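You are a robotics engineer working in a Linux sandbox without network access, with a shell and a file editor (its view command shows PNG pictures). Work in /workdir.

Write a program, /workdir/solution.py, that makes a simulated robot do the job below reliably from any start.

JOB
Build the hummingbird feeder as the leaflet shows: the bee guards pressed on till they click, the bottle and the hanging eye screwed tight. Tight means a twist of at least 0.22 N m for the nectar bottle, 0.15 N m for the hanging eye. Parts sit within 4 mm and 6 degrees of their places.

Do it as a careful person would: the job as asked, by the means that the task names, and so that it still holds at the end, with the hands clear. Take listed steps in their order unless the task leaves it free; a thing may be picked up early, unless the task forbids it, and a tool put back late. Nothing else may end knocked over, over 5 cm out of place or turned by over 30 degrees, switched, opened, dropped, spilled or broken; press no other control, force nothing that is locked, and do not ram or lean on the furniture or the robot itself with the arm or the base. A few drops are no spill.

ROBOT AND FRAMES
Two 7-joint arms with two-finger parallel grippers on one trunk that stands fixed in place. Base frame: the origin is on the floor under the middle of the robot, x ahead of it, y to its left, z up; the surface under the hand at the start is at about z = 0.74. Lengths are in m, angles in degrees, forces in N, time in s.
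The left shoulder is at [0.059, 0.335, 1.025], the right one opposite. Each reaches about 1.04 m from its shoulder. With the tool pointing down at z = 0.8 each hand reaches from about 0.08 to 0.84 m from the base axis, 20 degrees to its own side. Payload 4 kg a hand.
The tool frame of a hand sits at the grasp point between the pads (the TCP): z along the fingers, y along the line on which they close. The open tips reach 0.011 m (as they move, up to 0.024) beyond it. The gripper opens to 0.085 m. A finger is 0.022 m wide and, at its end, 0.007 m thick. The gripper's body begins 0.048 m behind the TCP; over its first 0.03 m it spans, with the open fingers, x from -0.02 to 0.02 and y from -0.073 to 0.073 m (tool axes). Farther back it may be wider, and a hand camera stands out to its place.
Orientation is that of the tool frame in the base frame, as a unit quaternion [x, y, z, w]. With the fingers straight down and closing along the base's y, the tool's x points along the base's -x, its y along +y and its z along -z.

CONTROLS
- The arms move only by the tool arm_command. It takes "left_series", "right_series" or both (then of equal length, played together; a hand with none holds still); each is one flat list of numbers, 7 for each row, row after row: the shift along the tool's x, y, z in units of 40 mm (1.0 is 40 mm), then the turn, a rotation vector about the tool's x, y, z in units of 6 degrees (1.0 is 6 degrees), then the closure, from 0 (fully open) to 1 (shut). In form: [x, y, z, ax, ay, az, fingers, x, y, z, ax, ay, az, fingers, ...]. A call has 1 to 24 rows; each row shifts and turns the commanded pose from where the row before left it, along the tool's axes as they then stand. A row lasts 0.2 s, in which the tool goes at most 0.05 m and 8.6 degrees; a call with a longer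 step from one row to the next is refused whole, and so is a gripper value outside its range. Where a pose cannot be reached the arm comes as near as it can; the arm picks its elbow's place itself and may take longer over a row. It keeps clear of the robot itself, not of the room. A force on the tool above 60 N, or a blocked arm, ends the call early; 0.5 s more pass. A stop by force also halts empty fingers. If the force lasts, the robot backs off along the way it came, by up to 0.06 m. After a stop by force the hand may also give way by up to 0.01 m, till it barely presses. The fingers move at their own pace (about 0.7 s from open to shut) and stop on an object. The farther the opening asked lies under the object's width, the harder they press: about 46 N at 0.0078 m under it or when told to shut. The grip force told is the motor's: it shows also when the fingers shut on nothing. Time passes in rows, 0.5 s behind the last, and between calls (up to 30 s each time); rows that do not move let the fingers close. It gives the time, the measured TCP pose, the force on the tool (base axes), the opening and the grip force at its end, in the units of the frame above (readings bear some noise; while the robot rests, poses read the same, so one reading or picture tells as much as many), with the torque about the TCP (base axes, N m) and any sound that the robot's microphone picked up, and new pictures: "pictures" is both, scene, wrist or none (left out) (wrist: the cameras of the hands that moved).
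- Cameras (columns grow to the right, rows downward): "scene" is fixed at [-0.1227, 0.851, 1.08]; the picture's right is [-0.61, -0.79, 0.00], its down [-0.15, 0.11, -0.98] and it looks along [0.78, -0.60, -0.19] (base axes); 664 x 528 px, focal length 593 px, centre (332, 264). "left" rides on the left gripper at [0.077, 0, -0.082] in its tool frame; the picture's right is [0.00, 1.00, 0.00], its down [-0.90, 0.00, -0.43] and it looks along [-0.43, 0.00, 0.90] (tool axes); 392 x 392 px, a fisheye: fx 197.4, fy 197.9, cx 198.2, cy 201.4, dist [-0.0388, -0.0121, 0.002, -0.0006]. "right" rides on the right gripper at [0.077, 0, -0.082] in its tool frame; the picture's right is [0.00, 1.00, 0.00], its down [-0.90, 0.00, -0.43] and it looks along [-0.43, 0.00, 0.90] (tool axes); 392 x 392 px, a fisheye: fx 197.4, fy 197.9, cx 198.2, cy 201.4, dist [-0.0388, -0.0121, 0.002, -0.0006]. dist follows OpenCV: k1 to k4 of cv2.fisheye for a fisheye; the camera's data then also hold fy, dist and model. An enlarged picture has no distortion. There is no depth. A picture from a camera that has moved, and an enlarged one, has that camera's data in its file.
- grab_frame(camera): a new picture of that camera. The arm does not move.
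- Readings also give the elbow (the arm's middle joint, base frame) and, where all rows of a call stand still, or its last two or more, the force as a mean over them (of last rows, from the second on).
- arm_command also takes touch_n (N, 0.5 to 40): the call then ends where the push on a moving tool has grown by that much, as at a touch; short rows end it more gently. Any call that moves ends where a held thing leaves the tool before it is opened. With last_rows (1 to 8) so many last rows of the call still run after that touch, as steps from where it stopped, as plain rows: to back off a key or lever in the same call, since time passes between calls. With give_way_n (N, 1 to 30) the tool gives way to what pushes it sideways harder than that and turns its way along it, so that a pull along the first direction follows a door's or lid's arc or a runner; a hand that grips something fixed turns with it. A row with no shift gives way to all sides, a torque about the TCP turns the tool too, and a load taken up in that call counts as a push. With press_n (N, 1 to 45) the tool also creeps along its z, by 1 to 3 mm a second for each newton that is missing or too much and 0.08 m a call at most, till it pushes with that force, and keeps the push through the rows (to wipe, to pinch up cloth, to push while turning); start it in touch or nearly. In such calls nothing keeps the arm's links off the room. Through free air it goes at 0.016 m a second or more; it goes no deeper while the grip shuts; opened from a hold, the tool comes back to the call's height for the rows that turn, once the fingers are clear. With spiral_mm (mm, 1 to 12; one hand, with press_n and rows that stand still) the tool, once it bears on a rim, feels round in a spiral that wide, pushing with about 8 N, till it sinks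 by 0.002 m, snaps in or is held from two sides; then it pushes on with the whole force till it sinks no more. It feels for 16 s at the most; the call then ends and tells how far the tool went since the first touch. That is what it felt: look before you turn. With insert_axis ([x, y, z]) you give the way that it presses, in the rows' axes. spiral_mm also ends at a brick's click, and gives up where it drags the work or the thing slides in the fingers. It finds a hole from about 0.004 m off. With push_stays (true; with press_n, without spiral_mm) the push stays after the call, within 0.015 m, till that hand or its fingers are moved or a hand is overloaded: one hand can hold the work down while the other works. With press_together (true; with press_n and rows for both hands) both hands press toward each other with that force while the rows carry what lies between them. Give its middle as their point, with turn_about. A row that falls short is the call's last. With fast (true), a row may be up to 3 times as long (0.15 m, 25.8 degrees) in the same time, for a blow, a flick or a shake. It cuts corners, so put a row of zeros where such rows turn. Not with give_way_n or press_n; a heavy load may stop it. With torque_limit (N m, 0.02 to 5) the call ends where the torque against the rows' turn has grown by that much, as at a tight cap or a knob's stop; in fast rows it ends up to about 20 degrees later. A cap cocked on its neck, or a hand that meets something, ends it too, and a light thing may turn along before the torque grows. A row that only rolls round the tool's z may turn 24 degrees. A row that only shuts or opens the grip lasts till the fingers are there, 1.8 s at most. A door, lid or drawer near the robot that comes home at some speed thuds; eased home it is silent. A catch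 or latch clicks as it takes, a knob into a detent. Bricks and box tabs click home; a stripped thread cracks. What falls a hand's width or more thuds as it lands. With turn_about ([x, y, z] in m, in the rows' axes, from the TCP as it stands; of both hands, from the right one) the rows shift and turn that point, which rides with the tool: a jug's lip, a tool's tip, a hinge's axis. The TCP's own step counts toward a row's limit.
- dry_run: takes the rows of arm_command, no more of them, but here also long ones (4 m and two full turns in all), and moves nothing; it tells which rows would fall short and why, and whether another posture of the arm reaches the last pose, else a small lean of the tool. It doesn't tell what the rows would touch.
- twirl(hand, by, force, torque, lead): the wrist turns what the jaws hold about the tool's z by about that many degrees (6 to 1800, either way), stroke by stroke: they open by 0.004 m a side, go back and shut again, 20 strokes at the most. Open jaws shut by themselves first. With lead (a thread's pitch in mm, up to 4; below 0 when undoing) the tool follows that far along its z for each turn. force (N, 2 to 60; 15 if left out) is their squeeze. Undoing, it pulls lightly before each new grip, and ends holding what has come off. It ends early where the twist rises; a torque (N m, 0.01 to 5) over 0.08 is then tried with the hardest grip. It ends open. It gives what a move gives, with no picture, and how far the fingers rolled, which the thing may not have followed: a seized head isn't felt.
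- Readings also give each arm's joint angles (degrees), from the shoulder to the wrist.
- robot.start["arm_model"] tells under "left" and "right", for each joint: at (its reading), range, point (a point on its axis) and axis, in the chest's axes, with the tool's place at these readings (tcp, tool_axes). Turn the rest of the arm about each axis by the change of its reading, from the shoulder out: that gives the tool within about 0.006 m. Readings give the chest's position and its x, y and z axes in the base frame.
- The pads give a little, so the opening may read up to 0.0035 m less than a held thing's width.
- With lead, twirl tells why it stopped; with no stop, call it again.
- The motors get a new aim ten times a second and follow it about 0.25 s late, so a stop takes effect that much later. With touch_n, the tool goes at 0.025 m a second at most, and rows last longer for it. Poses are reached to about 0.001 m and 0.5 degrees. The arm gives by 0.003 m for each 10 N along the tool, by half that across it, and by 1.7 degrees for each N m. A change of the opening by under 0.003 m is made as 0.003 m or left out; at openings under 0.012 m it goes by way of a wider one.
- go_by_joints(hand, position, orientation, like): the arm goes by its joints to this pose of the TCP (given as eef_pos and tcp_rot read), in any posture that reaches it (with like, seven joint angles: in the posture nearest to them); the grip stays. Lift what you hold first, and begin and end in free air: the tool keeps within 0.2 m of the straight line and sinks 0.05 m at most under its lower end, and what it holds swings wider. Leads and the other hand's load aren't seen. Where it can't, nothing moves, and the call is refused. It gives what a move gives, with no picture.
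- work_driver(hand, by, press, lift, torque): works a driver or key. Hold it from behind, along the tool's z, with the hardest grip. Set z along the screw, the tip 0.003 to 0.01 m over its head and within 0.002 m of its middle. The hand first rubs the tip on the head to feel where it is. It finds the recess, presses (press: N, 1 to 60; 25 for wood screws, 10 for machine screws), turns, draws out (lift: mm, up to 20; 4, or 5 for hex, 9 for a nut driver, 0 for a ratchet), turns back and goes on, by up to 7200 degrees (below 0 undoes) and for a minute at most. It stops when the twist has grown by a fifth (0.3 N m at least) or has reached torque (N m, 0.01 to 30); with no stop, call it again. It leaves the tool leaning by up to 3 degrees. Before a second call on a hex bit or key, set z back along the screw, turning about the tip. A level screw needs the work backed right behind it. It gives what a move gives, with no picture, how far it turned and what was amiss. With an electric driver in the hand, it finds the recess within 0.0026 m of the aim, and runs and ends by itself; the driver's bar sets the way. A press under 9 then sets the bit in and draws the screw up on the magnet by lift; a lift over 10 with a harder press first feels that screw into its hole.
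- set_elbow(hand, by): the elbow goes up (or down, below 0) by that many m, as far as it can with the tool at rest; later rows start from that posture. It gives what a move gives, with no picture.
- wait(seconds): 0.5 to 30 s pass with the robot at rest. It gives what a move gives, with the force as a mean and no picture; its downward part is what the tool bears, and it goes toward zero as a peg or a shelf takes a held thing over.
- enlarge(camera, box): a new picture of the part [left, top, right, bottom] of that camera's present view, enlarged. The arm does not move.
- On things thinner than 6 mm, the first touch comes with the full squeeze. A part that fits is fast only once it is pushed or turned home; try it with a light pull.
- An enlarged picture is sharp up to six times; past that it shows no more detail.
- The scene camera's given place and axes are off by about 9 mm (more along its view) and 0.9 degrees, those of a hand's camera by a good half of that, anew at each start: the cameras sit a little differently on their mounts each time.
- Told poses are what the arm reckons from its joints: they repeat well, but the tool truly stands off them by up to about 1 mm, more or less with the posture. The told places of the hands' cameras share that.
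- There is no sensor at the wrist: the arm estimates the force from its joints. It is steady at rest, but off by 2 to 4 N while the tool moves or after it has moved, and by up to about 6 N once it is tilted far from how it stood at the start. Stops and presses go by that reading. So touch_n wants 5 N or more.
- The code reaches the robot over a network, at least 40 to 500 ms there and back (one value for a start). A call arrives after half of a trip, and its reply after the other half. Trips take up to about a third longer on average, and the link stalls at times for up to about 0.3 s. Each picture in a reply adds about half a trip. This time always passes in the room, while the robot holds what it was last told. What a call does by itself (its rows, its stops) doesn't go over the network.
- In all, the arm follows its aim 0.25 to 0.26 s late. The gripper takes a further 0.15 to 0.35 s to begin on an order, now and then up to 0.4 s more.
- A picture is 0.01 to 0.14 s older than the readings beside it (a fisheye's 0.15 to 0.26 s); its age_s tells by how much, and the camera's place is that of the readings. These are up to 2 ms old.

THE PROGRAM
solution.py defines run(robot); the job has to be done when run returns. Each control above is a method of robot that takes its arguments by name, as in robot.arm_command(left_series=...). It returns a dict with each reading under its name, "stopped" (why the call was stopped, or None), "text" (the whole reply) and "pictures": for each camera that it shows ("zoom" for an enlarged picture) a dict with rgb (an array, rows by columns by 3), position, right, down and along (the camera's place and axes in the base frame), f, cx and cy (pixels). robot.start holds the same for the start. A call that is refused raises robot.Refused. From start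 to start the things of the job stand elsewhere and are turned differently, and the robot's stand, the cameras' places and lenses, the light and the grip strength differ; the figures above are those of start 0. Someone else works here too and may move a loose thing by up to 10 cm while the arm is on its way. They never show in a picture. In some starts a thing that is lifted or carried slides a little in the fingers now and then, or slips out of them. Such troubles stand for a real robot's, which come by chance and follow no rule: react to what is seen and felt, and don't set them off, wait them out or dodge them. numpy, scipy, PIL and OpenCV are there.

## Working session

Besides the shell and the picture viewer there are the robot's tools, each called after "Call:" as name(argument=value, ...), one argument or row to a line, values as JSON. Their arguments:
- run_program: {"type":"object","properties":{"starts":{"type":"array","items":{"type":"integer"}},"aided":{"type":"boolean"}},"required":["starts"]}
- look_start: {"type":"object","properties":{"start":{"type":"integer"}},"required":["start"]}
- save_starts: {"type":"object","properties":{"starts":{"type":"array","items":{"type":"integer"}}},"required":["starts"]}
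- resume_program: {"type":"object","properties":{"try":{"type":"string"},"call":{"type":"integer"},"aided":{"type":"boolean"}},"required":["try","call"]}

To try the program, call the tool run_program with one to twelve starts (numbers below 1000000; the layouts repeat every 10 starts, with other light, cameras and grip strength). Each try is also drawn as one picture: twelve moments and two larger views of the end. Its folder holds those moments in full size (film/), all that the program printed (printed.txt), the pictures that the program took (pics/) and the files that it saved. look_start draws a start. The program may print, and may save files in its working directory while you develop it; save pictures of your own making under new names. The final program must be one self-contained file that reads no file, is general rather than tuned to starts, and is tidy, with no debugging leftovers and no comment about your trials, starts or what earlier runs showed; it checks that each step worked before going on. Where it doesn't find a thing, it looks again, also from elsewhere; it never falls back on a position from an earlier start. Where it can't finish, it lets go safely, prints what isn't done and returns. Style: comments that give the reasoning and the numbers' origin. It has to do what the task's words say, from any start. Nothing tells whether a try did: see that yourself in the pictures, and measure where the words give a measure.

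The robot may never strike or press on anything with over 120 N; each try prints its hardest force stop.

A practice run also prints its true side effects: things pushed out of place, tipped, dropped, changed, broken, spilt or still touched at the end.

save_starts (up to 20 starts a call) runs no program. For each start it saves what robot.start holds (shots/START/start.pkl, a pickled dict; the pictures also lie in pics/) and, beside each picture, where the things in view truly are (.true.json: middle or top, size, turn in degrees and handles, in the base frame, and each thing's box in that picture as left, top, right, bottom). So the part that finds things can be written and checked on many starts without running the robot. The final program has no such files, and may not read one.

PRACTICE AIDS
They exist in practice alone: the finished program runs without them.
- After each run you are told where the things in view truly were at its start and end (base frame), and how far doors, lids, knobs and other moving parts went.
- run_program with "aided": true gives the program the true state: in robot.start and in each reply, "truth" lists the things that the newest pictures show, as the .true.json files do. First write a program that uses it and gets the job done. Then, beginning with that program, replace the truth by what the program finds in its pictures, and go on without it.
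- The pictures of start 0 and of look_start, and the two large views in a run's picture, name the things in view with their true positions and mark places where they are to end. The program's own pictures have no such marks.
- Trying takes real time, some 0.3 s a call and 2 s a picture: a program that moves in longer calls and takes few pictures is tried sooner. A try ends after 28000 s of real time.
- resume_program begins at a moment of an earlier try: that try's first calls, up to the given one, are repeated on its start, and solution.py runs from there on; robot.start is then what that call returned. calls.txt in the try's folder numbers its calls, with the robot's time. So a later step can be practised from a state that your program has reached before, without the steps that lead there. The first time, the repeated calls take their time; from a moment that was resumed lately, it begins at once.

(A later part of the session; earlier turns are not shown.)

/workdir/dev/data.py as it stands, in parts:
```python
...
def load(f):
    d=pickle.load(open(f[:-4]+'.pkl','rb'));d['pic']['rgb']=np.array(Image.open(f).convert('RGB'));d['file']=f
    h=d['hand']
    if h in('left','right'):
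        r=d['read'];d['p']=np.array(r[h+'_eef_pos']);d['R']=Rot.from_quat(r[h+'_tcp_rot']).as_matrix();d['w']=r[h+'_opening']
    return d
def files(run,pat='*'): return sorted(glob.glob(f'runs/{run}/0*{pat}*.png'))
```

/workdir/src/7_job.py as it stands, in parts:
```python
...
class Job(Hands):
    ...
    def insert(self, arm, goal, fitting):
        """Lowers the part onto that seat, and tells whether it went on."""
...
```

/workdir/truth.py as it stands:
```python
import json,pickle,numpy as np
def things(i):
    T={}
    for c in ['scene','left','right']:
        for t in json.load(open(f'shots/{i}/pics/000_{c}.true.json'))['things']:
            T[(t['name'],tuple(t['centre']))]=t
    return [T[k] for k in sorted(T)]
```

```bash
cd /workdir; cat dev/data.py; cat dev/t_det.py; sed -n 1,80p dev/core0.py; python3 -c "
import pickle
s=pickle.load(open('shots/0/start.pkl','rb'))
print(s.keys()); print(s['text']); print({k:(v if k!='rgb' else v.shape) for k,v in s['pictures']['left'].items()}); print(s['arm_model']['left'])"
```

```text
import glob,pickle,numpy as np
from PIL import Image
from scipy.spatial.transform import Rotation as Rot
def load(f):
    d=pickle.load(open(f[:-4]+'.pkl','rb'));d['pic']['rgb']=np.array(Image.open(f).convert('RGB'));d['file']=f
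    h=d['hand']
    if h in('left','right'):
        r=d['read'];d['p']=np.array(r[h+'_eef_pos']);d['R']=Rot.from_quat(r[h+'_tcp_rot']).as_matrix();d['w']=r[h+'_opening']
    return d
def files(run,pat='*'): return sorted(glob.glob(f'runs/{run}/0*{pat}*.png'))
import sys;sys.path[:0]=['/workdir/dev','/workdir']
from vt import *
import truth
M=pickle.load(open('dev/mounts3.pkl','rb'));ims=[]
NAME={'flower':'feeder flower'}
for s in map(int,sys.argv[1:]):
    R=Room();t0=time.process_time();V=[]
    for f in files(f'011_start{s}','sv_'):
        h=load(f)['hand'];V.append(mkview(f,M.get((s,h),np.zeros(6))))
    for v in V: R.chart(v)
    t1=time.process_time()
    for v in sorted(V,key=lambda v:v.lens is not None): R.notice(v)
    T=truth.things(s%10);out=[]
    for p in R.parts:
        n=NAME.get(p.kind.name,p.kind.name);t=min([t for t in T if t['name']==n],key=lambda t:apart(t['centre'],p.middle));e=apart(t['centre'],p.middle)*1e3
        dy=''
        if p.pose.lean>20: dy='/%.0f,%.0f'%(p.pose.lean,nearest(azimuth(p.pose.axis)-t['yaw']-(180 if n=='nectar bottle' else -90),0))
        elif p.kind.shape.period: dy='/%.0f'%nearest(p.pose.yaw-t['yaw']+18,0,72)
        out.append(f"{n.split()[-1][:3]}{e:.0f}{dy}")
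    print(s,len(R.parts),[h for h in('left','right') if (s,h) in M],'%.1f %.1f'%(t1-t0,time.process_time()-t1),' '.join(sorted(out)))
    H=R.relief(0.005,R.parts);im=cv2.applyColorMap(np.clip(np.sqrt((H-TABLE+1e-6)/0.3)*255,0,255).astype(np.uint8),cv2.COLORMAP_JET)[::-1,::-1,::-1].copy();im[R.top[::-1,::-1]==0]//=3;ims.append(im)
sheet(ims,3)
import numpy as np, time, pickle, cv2
from PIL import Image
from scipy.spatial.transform import Rotation as Rot
def rot(axis,deg): return Rot.from_euler(axis,deg,degrees=True).as_matrix()
DOWN=np.diag([1.,-1,-1])
def aim(psi,tilt=0,roll=0): return rot('z',psi)@rot('x',roll)@rot('y',-tilt)@DOWN
SH={'left':np.array([0.059,0.335,1.025]),'right':np.array([0.059,-0.335,1.025])}
def heading(h,p): return np.degrees(np.arctan2(p[1]-SH[h][1],p[0]-SH[h][0]))
def tip(w): return 0.0104+np.sqrt(0.05715**2-(w/2-0.0049)**2)-0.043
class B:
    def __init__(s,robot):
        s.robot=robot;s.r=robot.start;s.n=0;s.log=[];s.truth=robot.start.get('truth');s.t0=time.time();s.cmd={h:s.pose(h) for h in SH};s.out=open('log.txt','w');s.scene=robot.start.get('pictures',{}).get('scene')
        s.g={h:(0 if s.r[h+'_opening']>0.084 else 1-s.r[h+'_opening']/0.0852 if s.r[h+'_finger_force']<5 else 1) for h in SH}
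    def pose(s,h): return np.array(s.r[h+'_eef_pos']),Rot.from_quat(s.r[h+'_tcp_rot']).as_matrix()
    def call(s,name,**k):
        r=getattr(s.robot,name)(**k)
        if 'clock' in r: s.r=r
        if r.get('truth'): s.truth=r['truth']
        return r
    def tell(s,h,tag=''):
        r=s.r
        known=('clock','left_','right_','chest')
        extra=[l for l in r['text'].split('\n') if not l.startswith(known) and 'joints allow' not in l and 'stops so far' not in l]
        p,R=s.pose(h);e=np.round((p-s.cmd[h][0])*1000,1).tolist();a=np.round(np.degrees(Rot.from_matrix(R@s.cmd[h][1].T).as_rotvec()),1).tolist()
        s.say(f"[{r['clock']:.1f}] {tag} {h[0]} p={r[h+'_eef_pos']} e={e} {a} F={r[h+'_wrist_force']} T={r[h+'_torque']} w={r[h+'_opening']} gf={r[h+'_finger_force']} q7={r[h+'_joint angles'][6]}".replace(', ',','),r['stopped'] or '',extra or '')
    def say(s,*a): print(*a,file=s.out,flush=True)
    def play(s,h,rows,**k):
        r=s.call('arm_command',**{h+'_series':[float(x) for x in np.ravel(rows)]},**k)
        p,R=s.cmd[h]
        for row in rows: p=p+R@np.array(row[:3])*0.04;R=R@Rot.from_rotvec(np.radians(6)*np.array(row[3:6])).as_matrix()
        s.cmd[h]=(p,R)
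        if r['stopped'] or 'press_n' in k or 'out of reach' in r['text']: s.cmd[h]=s.pose(h)
        return r
    def show(s,*names):
        for t in s.truth:
            if t['name'] in names: s.say('   TRUE',t['name'],t['centre'],t['yaw'],t['tilt'],t['foot_top_z'])
    def rows(s,h,way,g,step=0.048,turn=8.4):
        p0,R0=s.cmd[h];rows=[]
        for p1,R1 in way:
            p1=np.array(p1,float);rv=Rot.from_matrix(R0.T@R1).as_rotvec()
            n=int(np.ceil(max(np.linalg.norm(p1-p0)/step,np.degrees(np.linalg.norm(rv))/turn,1)))
            for i in range(n):
                Ri=R0@Rot.from_rotvec(rv*i/n).as_matrix()
                rows.append(list(Ri.T@(p1-p0)/n/0.04)+list(np.degrees(rv)/n/6)+[g])
            p0,R0=p1,R1
        return rows
    def move(s,h,*way,w=None,tag='',step=0.048,turn=8.4,**k):
        if w is not None: s.g[h]=float(np.clip(1-w/0.0855,0,1))
        if k.get('fast'): step,turn=step*2,turn*2.5
        rows=s.rows(h,way,s.g[h],step,turn)
        for i in range(0,len(rows),24):
            r=s.play(h,rows[i:i+24],**k)
            if r['stopped']: break
        s.tell(h,tag);return r
    def raw(s,h,rows,tag='',**k):
        r=s.play(h,[list(row)+[s.g[h]] for row in rows],**k);s.tell(h,tag);return r
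    def grip(s,h,w,tag='grip'):
        s.g[h]=float(np.clip(1-w/0.0855,0,1));return s.raw(h,[[0]*6],tag)
    def keep(s,name,pic,h=None):
        s.n+=1;fn=f'{s.n:03d}_{name}'
        Image.fromarray(pic['rgb']).save(fn+'.png')
        pickle.dump(dict(pic={a:b for a,b in pic.items() if a!='rgb'},hand=h,truth=s.truth,read={a:b for a,b in s.r.items() if a not in('pictures','truth','arm_model')}),open(fn+'.pkl','wb'))
    def fish(s,h,name):
        s.keep(name,s.call('grab_frame',camera=h)['pictures'][h],h)
    def tile(s,h,u,v,half,name):
        P=np.array([[u-half,v],[u+half,v],[u,v-half],[u,v+half]])
        r=np.linalg.norm(P,axis=1)+1e-9;t=np.arctan(r);td=t*(1-0.0388*t**2-0.0121*t**4+0.002*t**6-0.0006*t**8)
        Q=P*(td/r)[:,None]*[197.4,197.9]+[198.2,201.4]
        box=[Q[0,0],Q[2,1],Q[1,0],Q[3,1]]
        p=s.call('enlarge',camera=h,box=[int(round(np.clip(x,0,392))) for x in box])['pictures']['zoom'];s.keep(name,p,h);return p
    def zoom(s,h,X,rad,name):
        if h=='scene':
            c=s.scene;d=np.array(X)-c['position'];z=d@c['along'];u=c['cx']+c['f']*(d@c['right'])/z;v=c['cy']+c['f']*(d@c['down'])/z;k=c['f']*rad/z
            try:
                p=s.call('enlarge',camera='scene',box=[int(u-k*1.25),int(v-k),int(u+k*1.25),int(v+k)])['pictures']['zoom'];s.keep(name,p,h)
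            except s.robot.Refused as e: print(e)
            return
        p,R=s.pose(h);C=p+R@[0.077,0,-0.082];A=R@np.array([[0,1,0],[-0.9026,0,-0.4305],[-0.4305,0,0.9026]]).T
        d=A.T@(np.array(X)-C);return s.tile(h,d[0]/d[2],d[1]/d[2],rad*np.linalg.norm(d)/d[2]**2,name)
    def find(s,name,near=None):
dict_keys(['stopped', 'text', 'clock', 'left_eef_pos', 'left_tcp_rot', 'left_wrist_force', 'left_torque', 'left_opening', 'left_finger_force', 'left_joint angles', 'left_elbow', 'right_eef_pos', 'right_tcp_rot', 'right_wrist_force', 'right_torque', 'right_opening', 'right_finger_force', 'right_joint angles', 'right_elbow', 'chest position', 'chest axes', 'pictures', 'arm_model'])
clock: 0.0
left_eef_pos: [0.5109, 0.1863, 1.0273]
left_tcp_rot: [0.0, 1.0, 0.0, 0.001]
left_wrist_force: [0.0, 0.0, 0.0]
left_torque: [0.0, 0.0, 0.0]
left_opening: 0.0852
left_finger_force: 0.1
left_joint angles: [-8.9, 29.6, -43.9, 79.1, 20.4, 79.2, 145.1]
left_elbow: [0.26, 0.3688, 1.3929]
right_eef_pos: [0.5098, -0.1881, 0.9988]
right_tcp_rot: [0.0, 1.0, 0.0, 0.0]
right_wrist_force: [0.0, 0.0, 0.0]
right_torque: [0.0, 0.0, 0.0]
right_opening: 0.0852
right_finger_force: 0.0
right_joint angles: [-11.8, 32.2, -48.6, 82.9, 24.4, 75.8, 141.6]
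right_elbow: [0.274, -0.3822, 1.3829]
chest position: [-0.0001, -0.0001, 1.0249]
chest axes: [[1.0, 0.0, 0.0], [0.0, 1.0, 0.0], [0.0, 0.0, 1.0]]
{'position': array([0.4338, 0.1864, 1.1088]), 'right': array([ 0.001 ,  1.    , -0.0029]), 'down': array([9.017e-01, 4.000e-04, 4.323e-01]), 'along': array([ 0.4323, -0.0031, -0.9017]), 'f': 197.4, 'cx': 198.2, 'cy': 201.4, 'fy': 197.9, 'dist': array([-0.0388, -0.0121,  0.002 , -0.0006]), 'model': 'fisheye', 'age_s': 0.219, 'rgb': (392, 392, 3)}
{'at': [-8.94, 29.57, -43.89, 79.13, 20.39, 79.23, 145.06], 'range': [[-175.0, 175.0], [-126.0, 126.0], [-175.0, 175.0], [2.0, 145.0], [-175.0, 175.0], [-117.0, 117.0], [-175.0, 175.0]], 'point': [[0.06, 0.33, -0.1284], [0.0592, 0.3353, 0.0], [0.1607, 0.3577, 0.183], [0.2602, 0.3687, 0.3681], [0.4251, 0.2463, 0.3317], [0.5103, 0.1866, 0.3121], [0.5105, 0.1863, 0.1446]], 'axis': [[0.0, 0.0, -1.0], [-0.1553, 0.9879, 0.0], [0.4875, 0.0767, 0.8698], [0.4837, 0.8056, -0.3421], [0.8058, -0.5625, -0.1853], [0.5725, 0.8199, 0.0002], [0.0015, -0.0008, -1.0]], 'slides': [False, False, False, False, False, False, False], 'tcp': [0.5107, 0.1862, 0.0026], 'tool_axes': [[-1.0, -0.0003, -0.0015], [-0.0003, 1.0, -0.0008], [0.0015, -0.0008, -1.0]]}
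```

```bash
cd /workdir; python3 -c "
import sys;sys.path.insert(0,'dev')
from data import *
for f in files('011_start41')[:8]:
    d=load(f);print(f,{k:(v if k!='rgb' else v.shape) for k,v in d['pic'].items()})
print(d['truth'][0])
import truth
for t in truth.things(1): print({k:v for k,v in t.items() if k!='box'})
"; ls runs/011_start41 | grep png | sed 's/^[0-9]*_//' | sort | uniq -c; tail -30 runs/011_start41/log.txt | cut -c1-220
```

```text
runs/011_start41/001_sv_fish.png {'position': array([ 0.5352, -0.2009,  1.1467]), 'right': array([-4.e-04, -1.e+00, -1.e-04]), 'down': array([-9.999e-01,  5.000e-04,  1.210e-02]), 'along': array([-1.210e-02,  1.000e-04, -9.999e-01]), 'f': 197.4, 'cx': 198.2, 'cy': 201.4, 'fy': 197.9, 'dist': array([-0.0388, -0.0121,  0.002 , -0.0006]), 'model': 'fisheye', 'age_s': 0.219, 'rgb': (392, 392, 3)}
runs/011_start41/002_sv_tile.png {'position': array([ 0.5352, -0.2009,  1.1467]), 'right': array([-4.e-04, -1.e+00, -0.e+00]), 'down': array([-9.999e-01,  4.000e-04,  1.220e-02]), 'along': array([-0.0122,  0.    , -0.9999]), 'f': 450.6, 'cx': 358.7, 'cy': 249.9, 'age_s': 0.19, 'rgb': (392, 392, 3)}
runs/011_start41/003_sv_tile.png {'position': array([ 0.5352, -0.2009,  1.1466]), 'right': array([-3.e-04, -1.e+00, -0.e+00]), 'down': array([-9.999e-01,  3.000e-04,  1.230e-02]), 'along': array([-0.0123,  0.    , -0.9999]), 'f': 400.6, 'cx': 361.9, 'cy': 534.6, 'age_s': 0.205, 'rgb': (392, 392, 3)}
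runs/011_start41/004_sv_tile.png {'position': array([ 0.5352, -0.2009,  1.1466]), 'right': array([-3.e-04, -1.e+00, -0.e+00]), 'down': array([-9.999e-01,  3.000e-04,  1.230e-02]), 'along': array([-0.0123,  0.    , -0.9999]), 'f': 449.9, 'cx': 32.4, 'cy': 250.1, 'age_s': 0.2, 'rgb': (392, 392, 3)}
runs/011_start41/005_sv_tile.png {'position': array([ 0.5352, -0.2009,  1.1466]), 'right': array([-3.e-04, -1.e+00, -0.e+00]), 'down': array([-9.999e-01,  4.000e-04,  1.230e-02]), 'along': array([-0.0123,  0.    , -0.9999]), 'f': 399.0, 'cx': 28.2, 'cy': 534.1, 'age_s': 0.221, 'rgb': (392, 392, 3)}
runs/011_start41/006_cal.png {'position': array([ 0.5777, -0.1989,  0.9475]), 'right': array([ 0.1044, -0.9945, -0.0041]), 'down': array([-0.9945, -0.1044,  0.0086]), 'along': array([-0.009 ,  0.0032, -1.    ]), 'f': 962.1, 'cx': -202.3, 'cy': 355.7, 'age_s': 0.215, 'rgb': (392, 392, 3)}
runs/011_start41/007_cal.png {'position': array([ 0.6318, -0.3594,  0.9296]), 'right': array([-9.802e-01, -1.983e-01,  2.000e-04]), 'down': array([-0.1792,  0.8865,  0.4268]), 'along': array([-0.0848,  0.4183, -0.9044]), 'f': 1112.1, 'cx': 197.3, 'cy': 192.1, 'age_s': 0.195, 'rgb': (392, 392, 3)}
runs/011_start41/008_cal.png {'position': array([ 0.7034, -0.3361,  0.9201]), 'right': array([ 0.1084, -0.9941,  0.    ]), 'down': array([-0.8986, -0.098 ,  0.4277]), 'along': array([-0.4252, -0.0464, -0.9039]), 'f': 943.4, 'cx': 548.6, 'cy': 200.9, 'age_s': 0.214, 'rgb': (392, 392, 3)}
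{'name': 'feeder base', 'centre': [0.626, 0.237, 0.767], 'size': [0.148, 0.148, 0.054], 'yaw': -2.0, 'tilt': 0, 'foot_top_z': [0.74, 0.794]}
{'name': 'ant moat', 'centre': [0.703, -0.202, 0.75], 'size': [0.054, 0.053, 0.02], 'yaw': -178.0, 'tilt': 0, 'foot_top_z': [0.74, 0.76]}
{'name': 'bee guard', 'centre': [0.641, -0.226, 0.747], 'size': [0.016, 0.016, 0.015], 'yaw': -74.0, 'tilt': 0, 'foot_top_z': [0.74, 0.755]}
{'name': 'bee guard', 'centre': [0.716, -0.139, 0.747], 'size': [0.016, 0.016, 0.015], 'yaw': 88.0, 'tilt': 0, 'foot_top_z': [0.74, 0.755]}
{'name': 'bee guard', 'centre': [0.723, -0.077, 0.747], 'size': [0.016, 0.016, 0.015], 'yaw': 175.0, 'tilt': 0, 'foot_top_z': [0.74, 0.755]}
{'name': 'bee guard', 'centre': [0.761, -0.083, 0.747], 'size': [0.016, 0.016, 0.015], 'yaw': -113.0, 'tilt': 0, 'foot_top_z': [0.74, 0.755]}
{'name': 'bee guard', 'centre': [0.813, 0.177, 0.747], 'size': [0.016, 0.016, 0.015], 'yaw': -59.0, 'tilt': 0, 'foot_top_z': [0.74, 0.755]}
{'name': 'feeder base', 'centre': [0.626, 0.237, 0.767], 'size': [0.148, 0.148, 0.054], 'yaw': -2.0, 'tilt': 0, 'foot_top_z': [0.74, 0.794]}
{'name': 'feeder flower', 'centre': [0.547, -0.004, 0.747], 'size': [0.032, 0.03, 0.014], 'yaw': -20.0, 'tilt': 0, 'foot_top_z': [0.74, 0.754]}
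{'name': 'feeder flower', 'centre': [0.563, -0.123, 0.747], 'size': [0.032, 0.03, 0.014], 'yaw': 166.0, 'tilt': 0, 'foot_top_z': [0.74, 0.754]}
{'name': 'feeder flower', 'centre': [0.615, -0.274, 0.747], 'size': [0.032, 0.03, 0.014], 'yaw': 170.0, 'tilt': 0, 'foot_top_z': [0.74, 0.754]}
{'name': 'feeder flower', 'centre': [0.703, 0.107, 0.747], 'size': [0.032, 0.03, 0.014], 'yaw': -171.0, 'tilt': 0, 'foot_top_z': [0.74, 0.754]}
{'name': 'feeder flower', 'centre': [0.709, -0.27, 0.747], 'size': [0.032, 0.03, 0.014], 'yaw': -161.0, 'tilt': 0, 'foot_top_z': [0.74, 0.754]}
{'name': 'gasket', 'centre': [0.59, 0.118, 0.743], 'size': [0.04, 0.04, 0.006], 'yaw': -75.0, 'tilt': 0, 'foot_top_z': [0.74, 0.746]}
{'name': 'hanging eye', 'centre': [0.611, 0.003, 0.748], 'size': [0.033, 0.022, 0.045], 'yaw': 84.0, 'tilt': 105, 'foot_top_z': [0.73, 0.765]}
{'name': 'nectar bottle', 'centre': [0.843, 0.014, 0.769], 'size': [0.058, 0.058, 0.145], 'yaw': -118.0, 'tilt': 90, 'foot_top_z': [0.74, 0.798]}
{'name': 'perch ring', 'centre': [0.687, 0.497, 0.747], 'size': [0.203, 0.203, 0.014], 'yaw': 41.0, 'tilt': 0, 'foot_top_z': [0.74, 0.754]}
      8 all.png
     10 cal.png
      1 film.png
      3 flower_before.png
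      3 flower_grip.png
      3 flower_hover.png
      3 flower_on.png
      3 flower_over.png
      1 gasket_held.png
      1 gasket_hover.png
      1 gasket_on.png
      1 gasket_over.png
      3 guard_before.png
      3 guard_grip.png
      3 guard_hover.png
      3 guard_on.png
      2 guard_on2.png
      3 guard_over.png
      1 perch ring_grip.png
      1 perch ring_hover.png
      1 ring_held.png
      1 ring_on.png
      1 ring_over.png
      2 ring_scene.png
      3 sv_fish.png
     12 sv_tile.png
      1 top ant moat.png
      1 top base.png
      2 top bee guard.png
      1 top feeder.png
      1 top gasket.png
      1 top hanging eye.png
      1 top nectar bottle.png
      1 top ring.png
      1 wide ant moat.png
      2 wide bee guard.png
      1 wide gasket.png
      1 wide hanging eye.png
      1 wide nectar bottle.png
[221.9] lower l p=[0.5962,0.2759,0.8198] e=[0.0,0.0,0.0] [0.0,0.0,0.0] F=[-1.6,-0.4,1.9] T=[-0.01,-0.09,0.2] w=0.0152 gf=32.7 q7=-34.7 stopped in row 4 (left hand): the force on the tool changed by as much as was asked; 
  sank 0.0069
[239.6] spiral l p=[0.5946,0.279,0.8122] e=[0.0,0.0,0.0] [0.0,0.0,0.0] F=[-1.8,-3.4,11.2] T=[0.2,0.12,0.1] w=0.0152 gf=32.8 q7=-31.7  ['the left tool went since the first touch: [-0.0011, 0.0038, -0.0001]']
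  sank 0.0145
[240.4] relax l p=[0.5948,0.2792,0.8122] e=[0.2,0.2,0.0] [-0.2,-0.1,0.6] F=[-3.3,-3.0,10.5] T=[0.22,-0.02,0.05] w=0.0152 gf=33.0 q7=-32.5  
[242.1] grip l p=[0.5944,0.2791,0.8122] e=[-0.2,0.1,0.0] [-0.1,-0.1,0.7] F=[0.1,-2.2,1.8] T=[0.27,0.05,0.03] w=0.0253 gf=0.1 q7=-32.5  
[242.9] up l p=[0.5965,0.2771,0.8396] e=[0.3,1.9,-5.1] [0.0,0.5,0.7] F=[0.5,0.6,2.1] T=[-0.27,0.15,-0.15] w=0.0253 gf=0.0 q7=-32.5  
{'name': 'bee guard', 'centre': [0.602, 0.278, 0.793], 'size': [0.016, 0.016, 0.015], 'yaw': -158.0, 'tilt': 0, 'foot_top_z': [0.786, 0.801]} {'name': 'feeder base', 'centre': [0.632, 0.243, 0.767], 'size': [0.148, 0.148
[247.2] hover guard l p=[0.6426,-0.2191,0.8] e=[6.9,1.8,-4.6] [-0.0,0.4,0.8] F=[-2.0,-0.8,1.1] T=[0.07,-0.14,0.08] w=0.0304 gf=0.0 q7=-20.7  
    model [ 0.64 -0.   26.71  0.  ] true [34.5, 63.3, -20.7, 59.5, 33.3, 29.8, -20.7]
[248.5] down l p=[0.6423,-0.2191,0.7651] e=[6.6,1.8,-4.5] [-0.0,0.4,0.8] F=[-2.9,0.4,2.3] T=[0.02,-0.46,0.0] w=0.0304 gf=0.3 q7=-22.0  
[249.8] grip l p=[0.6421,-0.2191,0.7656] e=[6.4,1.8,-4.0] [-0.0,0.4,0.8] F=[-2.4,-0.1,2.6] T=[0.18,-0.4,-0.02] w=0.0152 gf=32.9 q7=-22.0  
[254.2] before l p=[0.6089,0.205,0.824] e=[1.4,1.0,-5.6] [0.1,0.3,0.9] F=[0.1,-1.4,2.0] T=[0.09,-0.01,0.11] w=0.0152 gf=32.7 q7=-34.1  
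    model [   0.41  180.      2.9  -180.  ] true [15.7, 36.4, 4.1, 115.2, 32.9, -3.9, -34.1]
  true {'name': 'bee guard', 'centre': [0.612, 0.204, 0.806], 'size': [0.016, 0.016, 0.015], 'yaw': -41.0, 'tilt': 0, 'foot_top_z': [0.798, 0.813]} {'name': 'feeder base', 'centre': [0.632, 0.243, 0.767], 'size': [0.148,
[255.6] over l p=[0.6291,0.1991,0.8215] e=[1.6,1.2,-5.1] [0.1,0.4,0.9] F=[-0.5,-0.6,2.4] T=[0.03,0.08,-0.02] w=0.0152 gf=32.7 q7=-34.0  
[257.2] lower l p=[0.6293,0.1984,0.8199] e=[0.0,0.0,0.0] [0.0,0.0,0.0] F=[-1.0,-1.4,2.2] T=[0.13,0.01,0.02] w=0.0152 gf=33.4 q7=-33.9 stopped in row 3 (left hand): the force on the tool changed by as much as was asked; t
  sank 0.0067
[264.7] spiral l p=[0.6283,0.1933,0.8144] e=[0.0,0.0,0.0] [0.0,0.0,0.0] F=[-2.3,0.3,2.3] T=[-0.05,-0.09,0.1] w=0.0152 gf=33.1 q7=-33.9 stopped in row 1 (left hand): it sank and bears again, or is held from two sides; the
  sank 0.0122
[266.3] relax l p=[0.6282,0.1943,0.8142] e=[-0.1,1.0,-0.2] [-0.2,-0.0,0.1] F=[-1.5,-0.8,2.9] T=[0.07,-0.02,-0.06] w=0.0152 gf=33.0 q7=-33.2  
[267.5] grip l p=[0.6281,0.1943,0.814] e=[-0.2,1.0,-0.4] [-0.2,-0.0,0.1] F=[-1.5,-0.8,2.1] T=[0.08,-0.03,-0.06] w=0.0253 gf=0.1 q7=-33.2  
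[268.5] up l p=[0.628,0.1984,0.8447] e=[0.5,0.5,0.1] [-0.2,-0.0,0.1] F=[-1.2,-0.3,2.4] T=[0.05,-0.16,0.02] w=0.0253 gf=0.0 q7=-32.2  
{'name': 'bee guard', 'centre': [0.598, 0.225, 0.792], 'size': [0.016, 0.016, 0.015], 'yaw': -43.0, 'tilt': 0, 'foot_top_z': [0.785, 0.8]} {'name': 'feeder base', 'centre': [0.639, 0.245, 0.767], 'size': [0.148, 0.148, 0
[270.7] above l p=[0.5911,0.2273,0.8294] e=[0.2,0.9,-0.1] [-0.2,0.1,-0.2] F=[-1.0,-2.5,2.4] T=[0.26,-0.11,0.12] w=0.0 gf=24.6 q7=-31.9  
[272.9] top press l p=[0.5917,0.2266,0.825] e=[0.0,0.0,0.0] [0.0,0.0,0.0] F=[-2.4,-0.4,6.0] T=[0.22,-0.07,0.02] w=0.0 gf=22.9 q7=-31.1 stopped in row 8 (left hand): the force on the tool changed by as much as was asked; 
[274.2] up l p=[0.591,0.2259,0.8533] e=[0.1,-0.5,-1.2] [0.3,0.2,0.3] F=[-0.5,-1.3,-0.1] T=[0.02,-0.11,0.08] w=0.0249 gf=0.0 q7=-31.8  
{'name': 'bee guard', 'centre': [0.598, 0.225, 0.792], 'size': [0.016, 0.016, 0.015], 'yaw': -43.0, 'tilt': 0, 'foot_top_z': [0.785, 0.8]} {'name': 'feeder base', 'centre': [0.64, 0.245, 0.767], 'size': [0.148, 0.148, 0.
[275.8] top feeder l p=[0.6084,0.2497,0.8992] e=[1.1,-0.4,-0.9] [0.1,0.3,0.0] F=[0.5,-0.8,0.3] T=[0.15,0.04,0.09] w=0.0249 gf=0.0 q7=-18.4  
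    model [ 0.45  0.   21.45  0.  ] true [-3.6, 29.2, -16.5, 105.1, 21.3, 23.2, -18.4]
```

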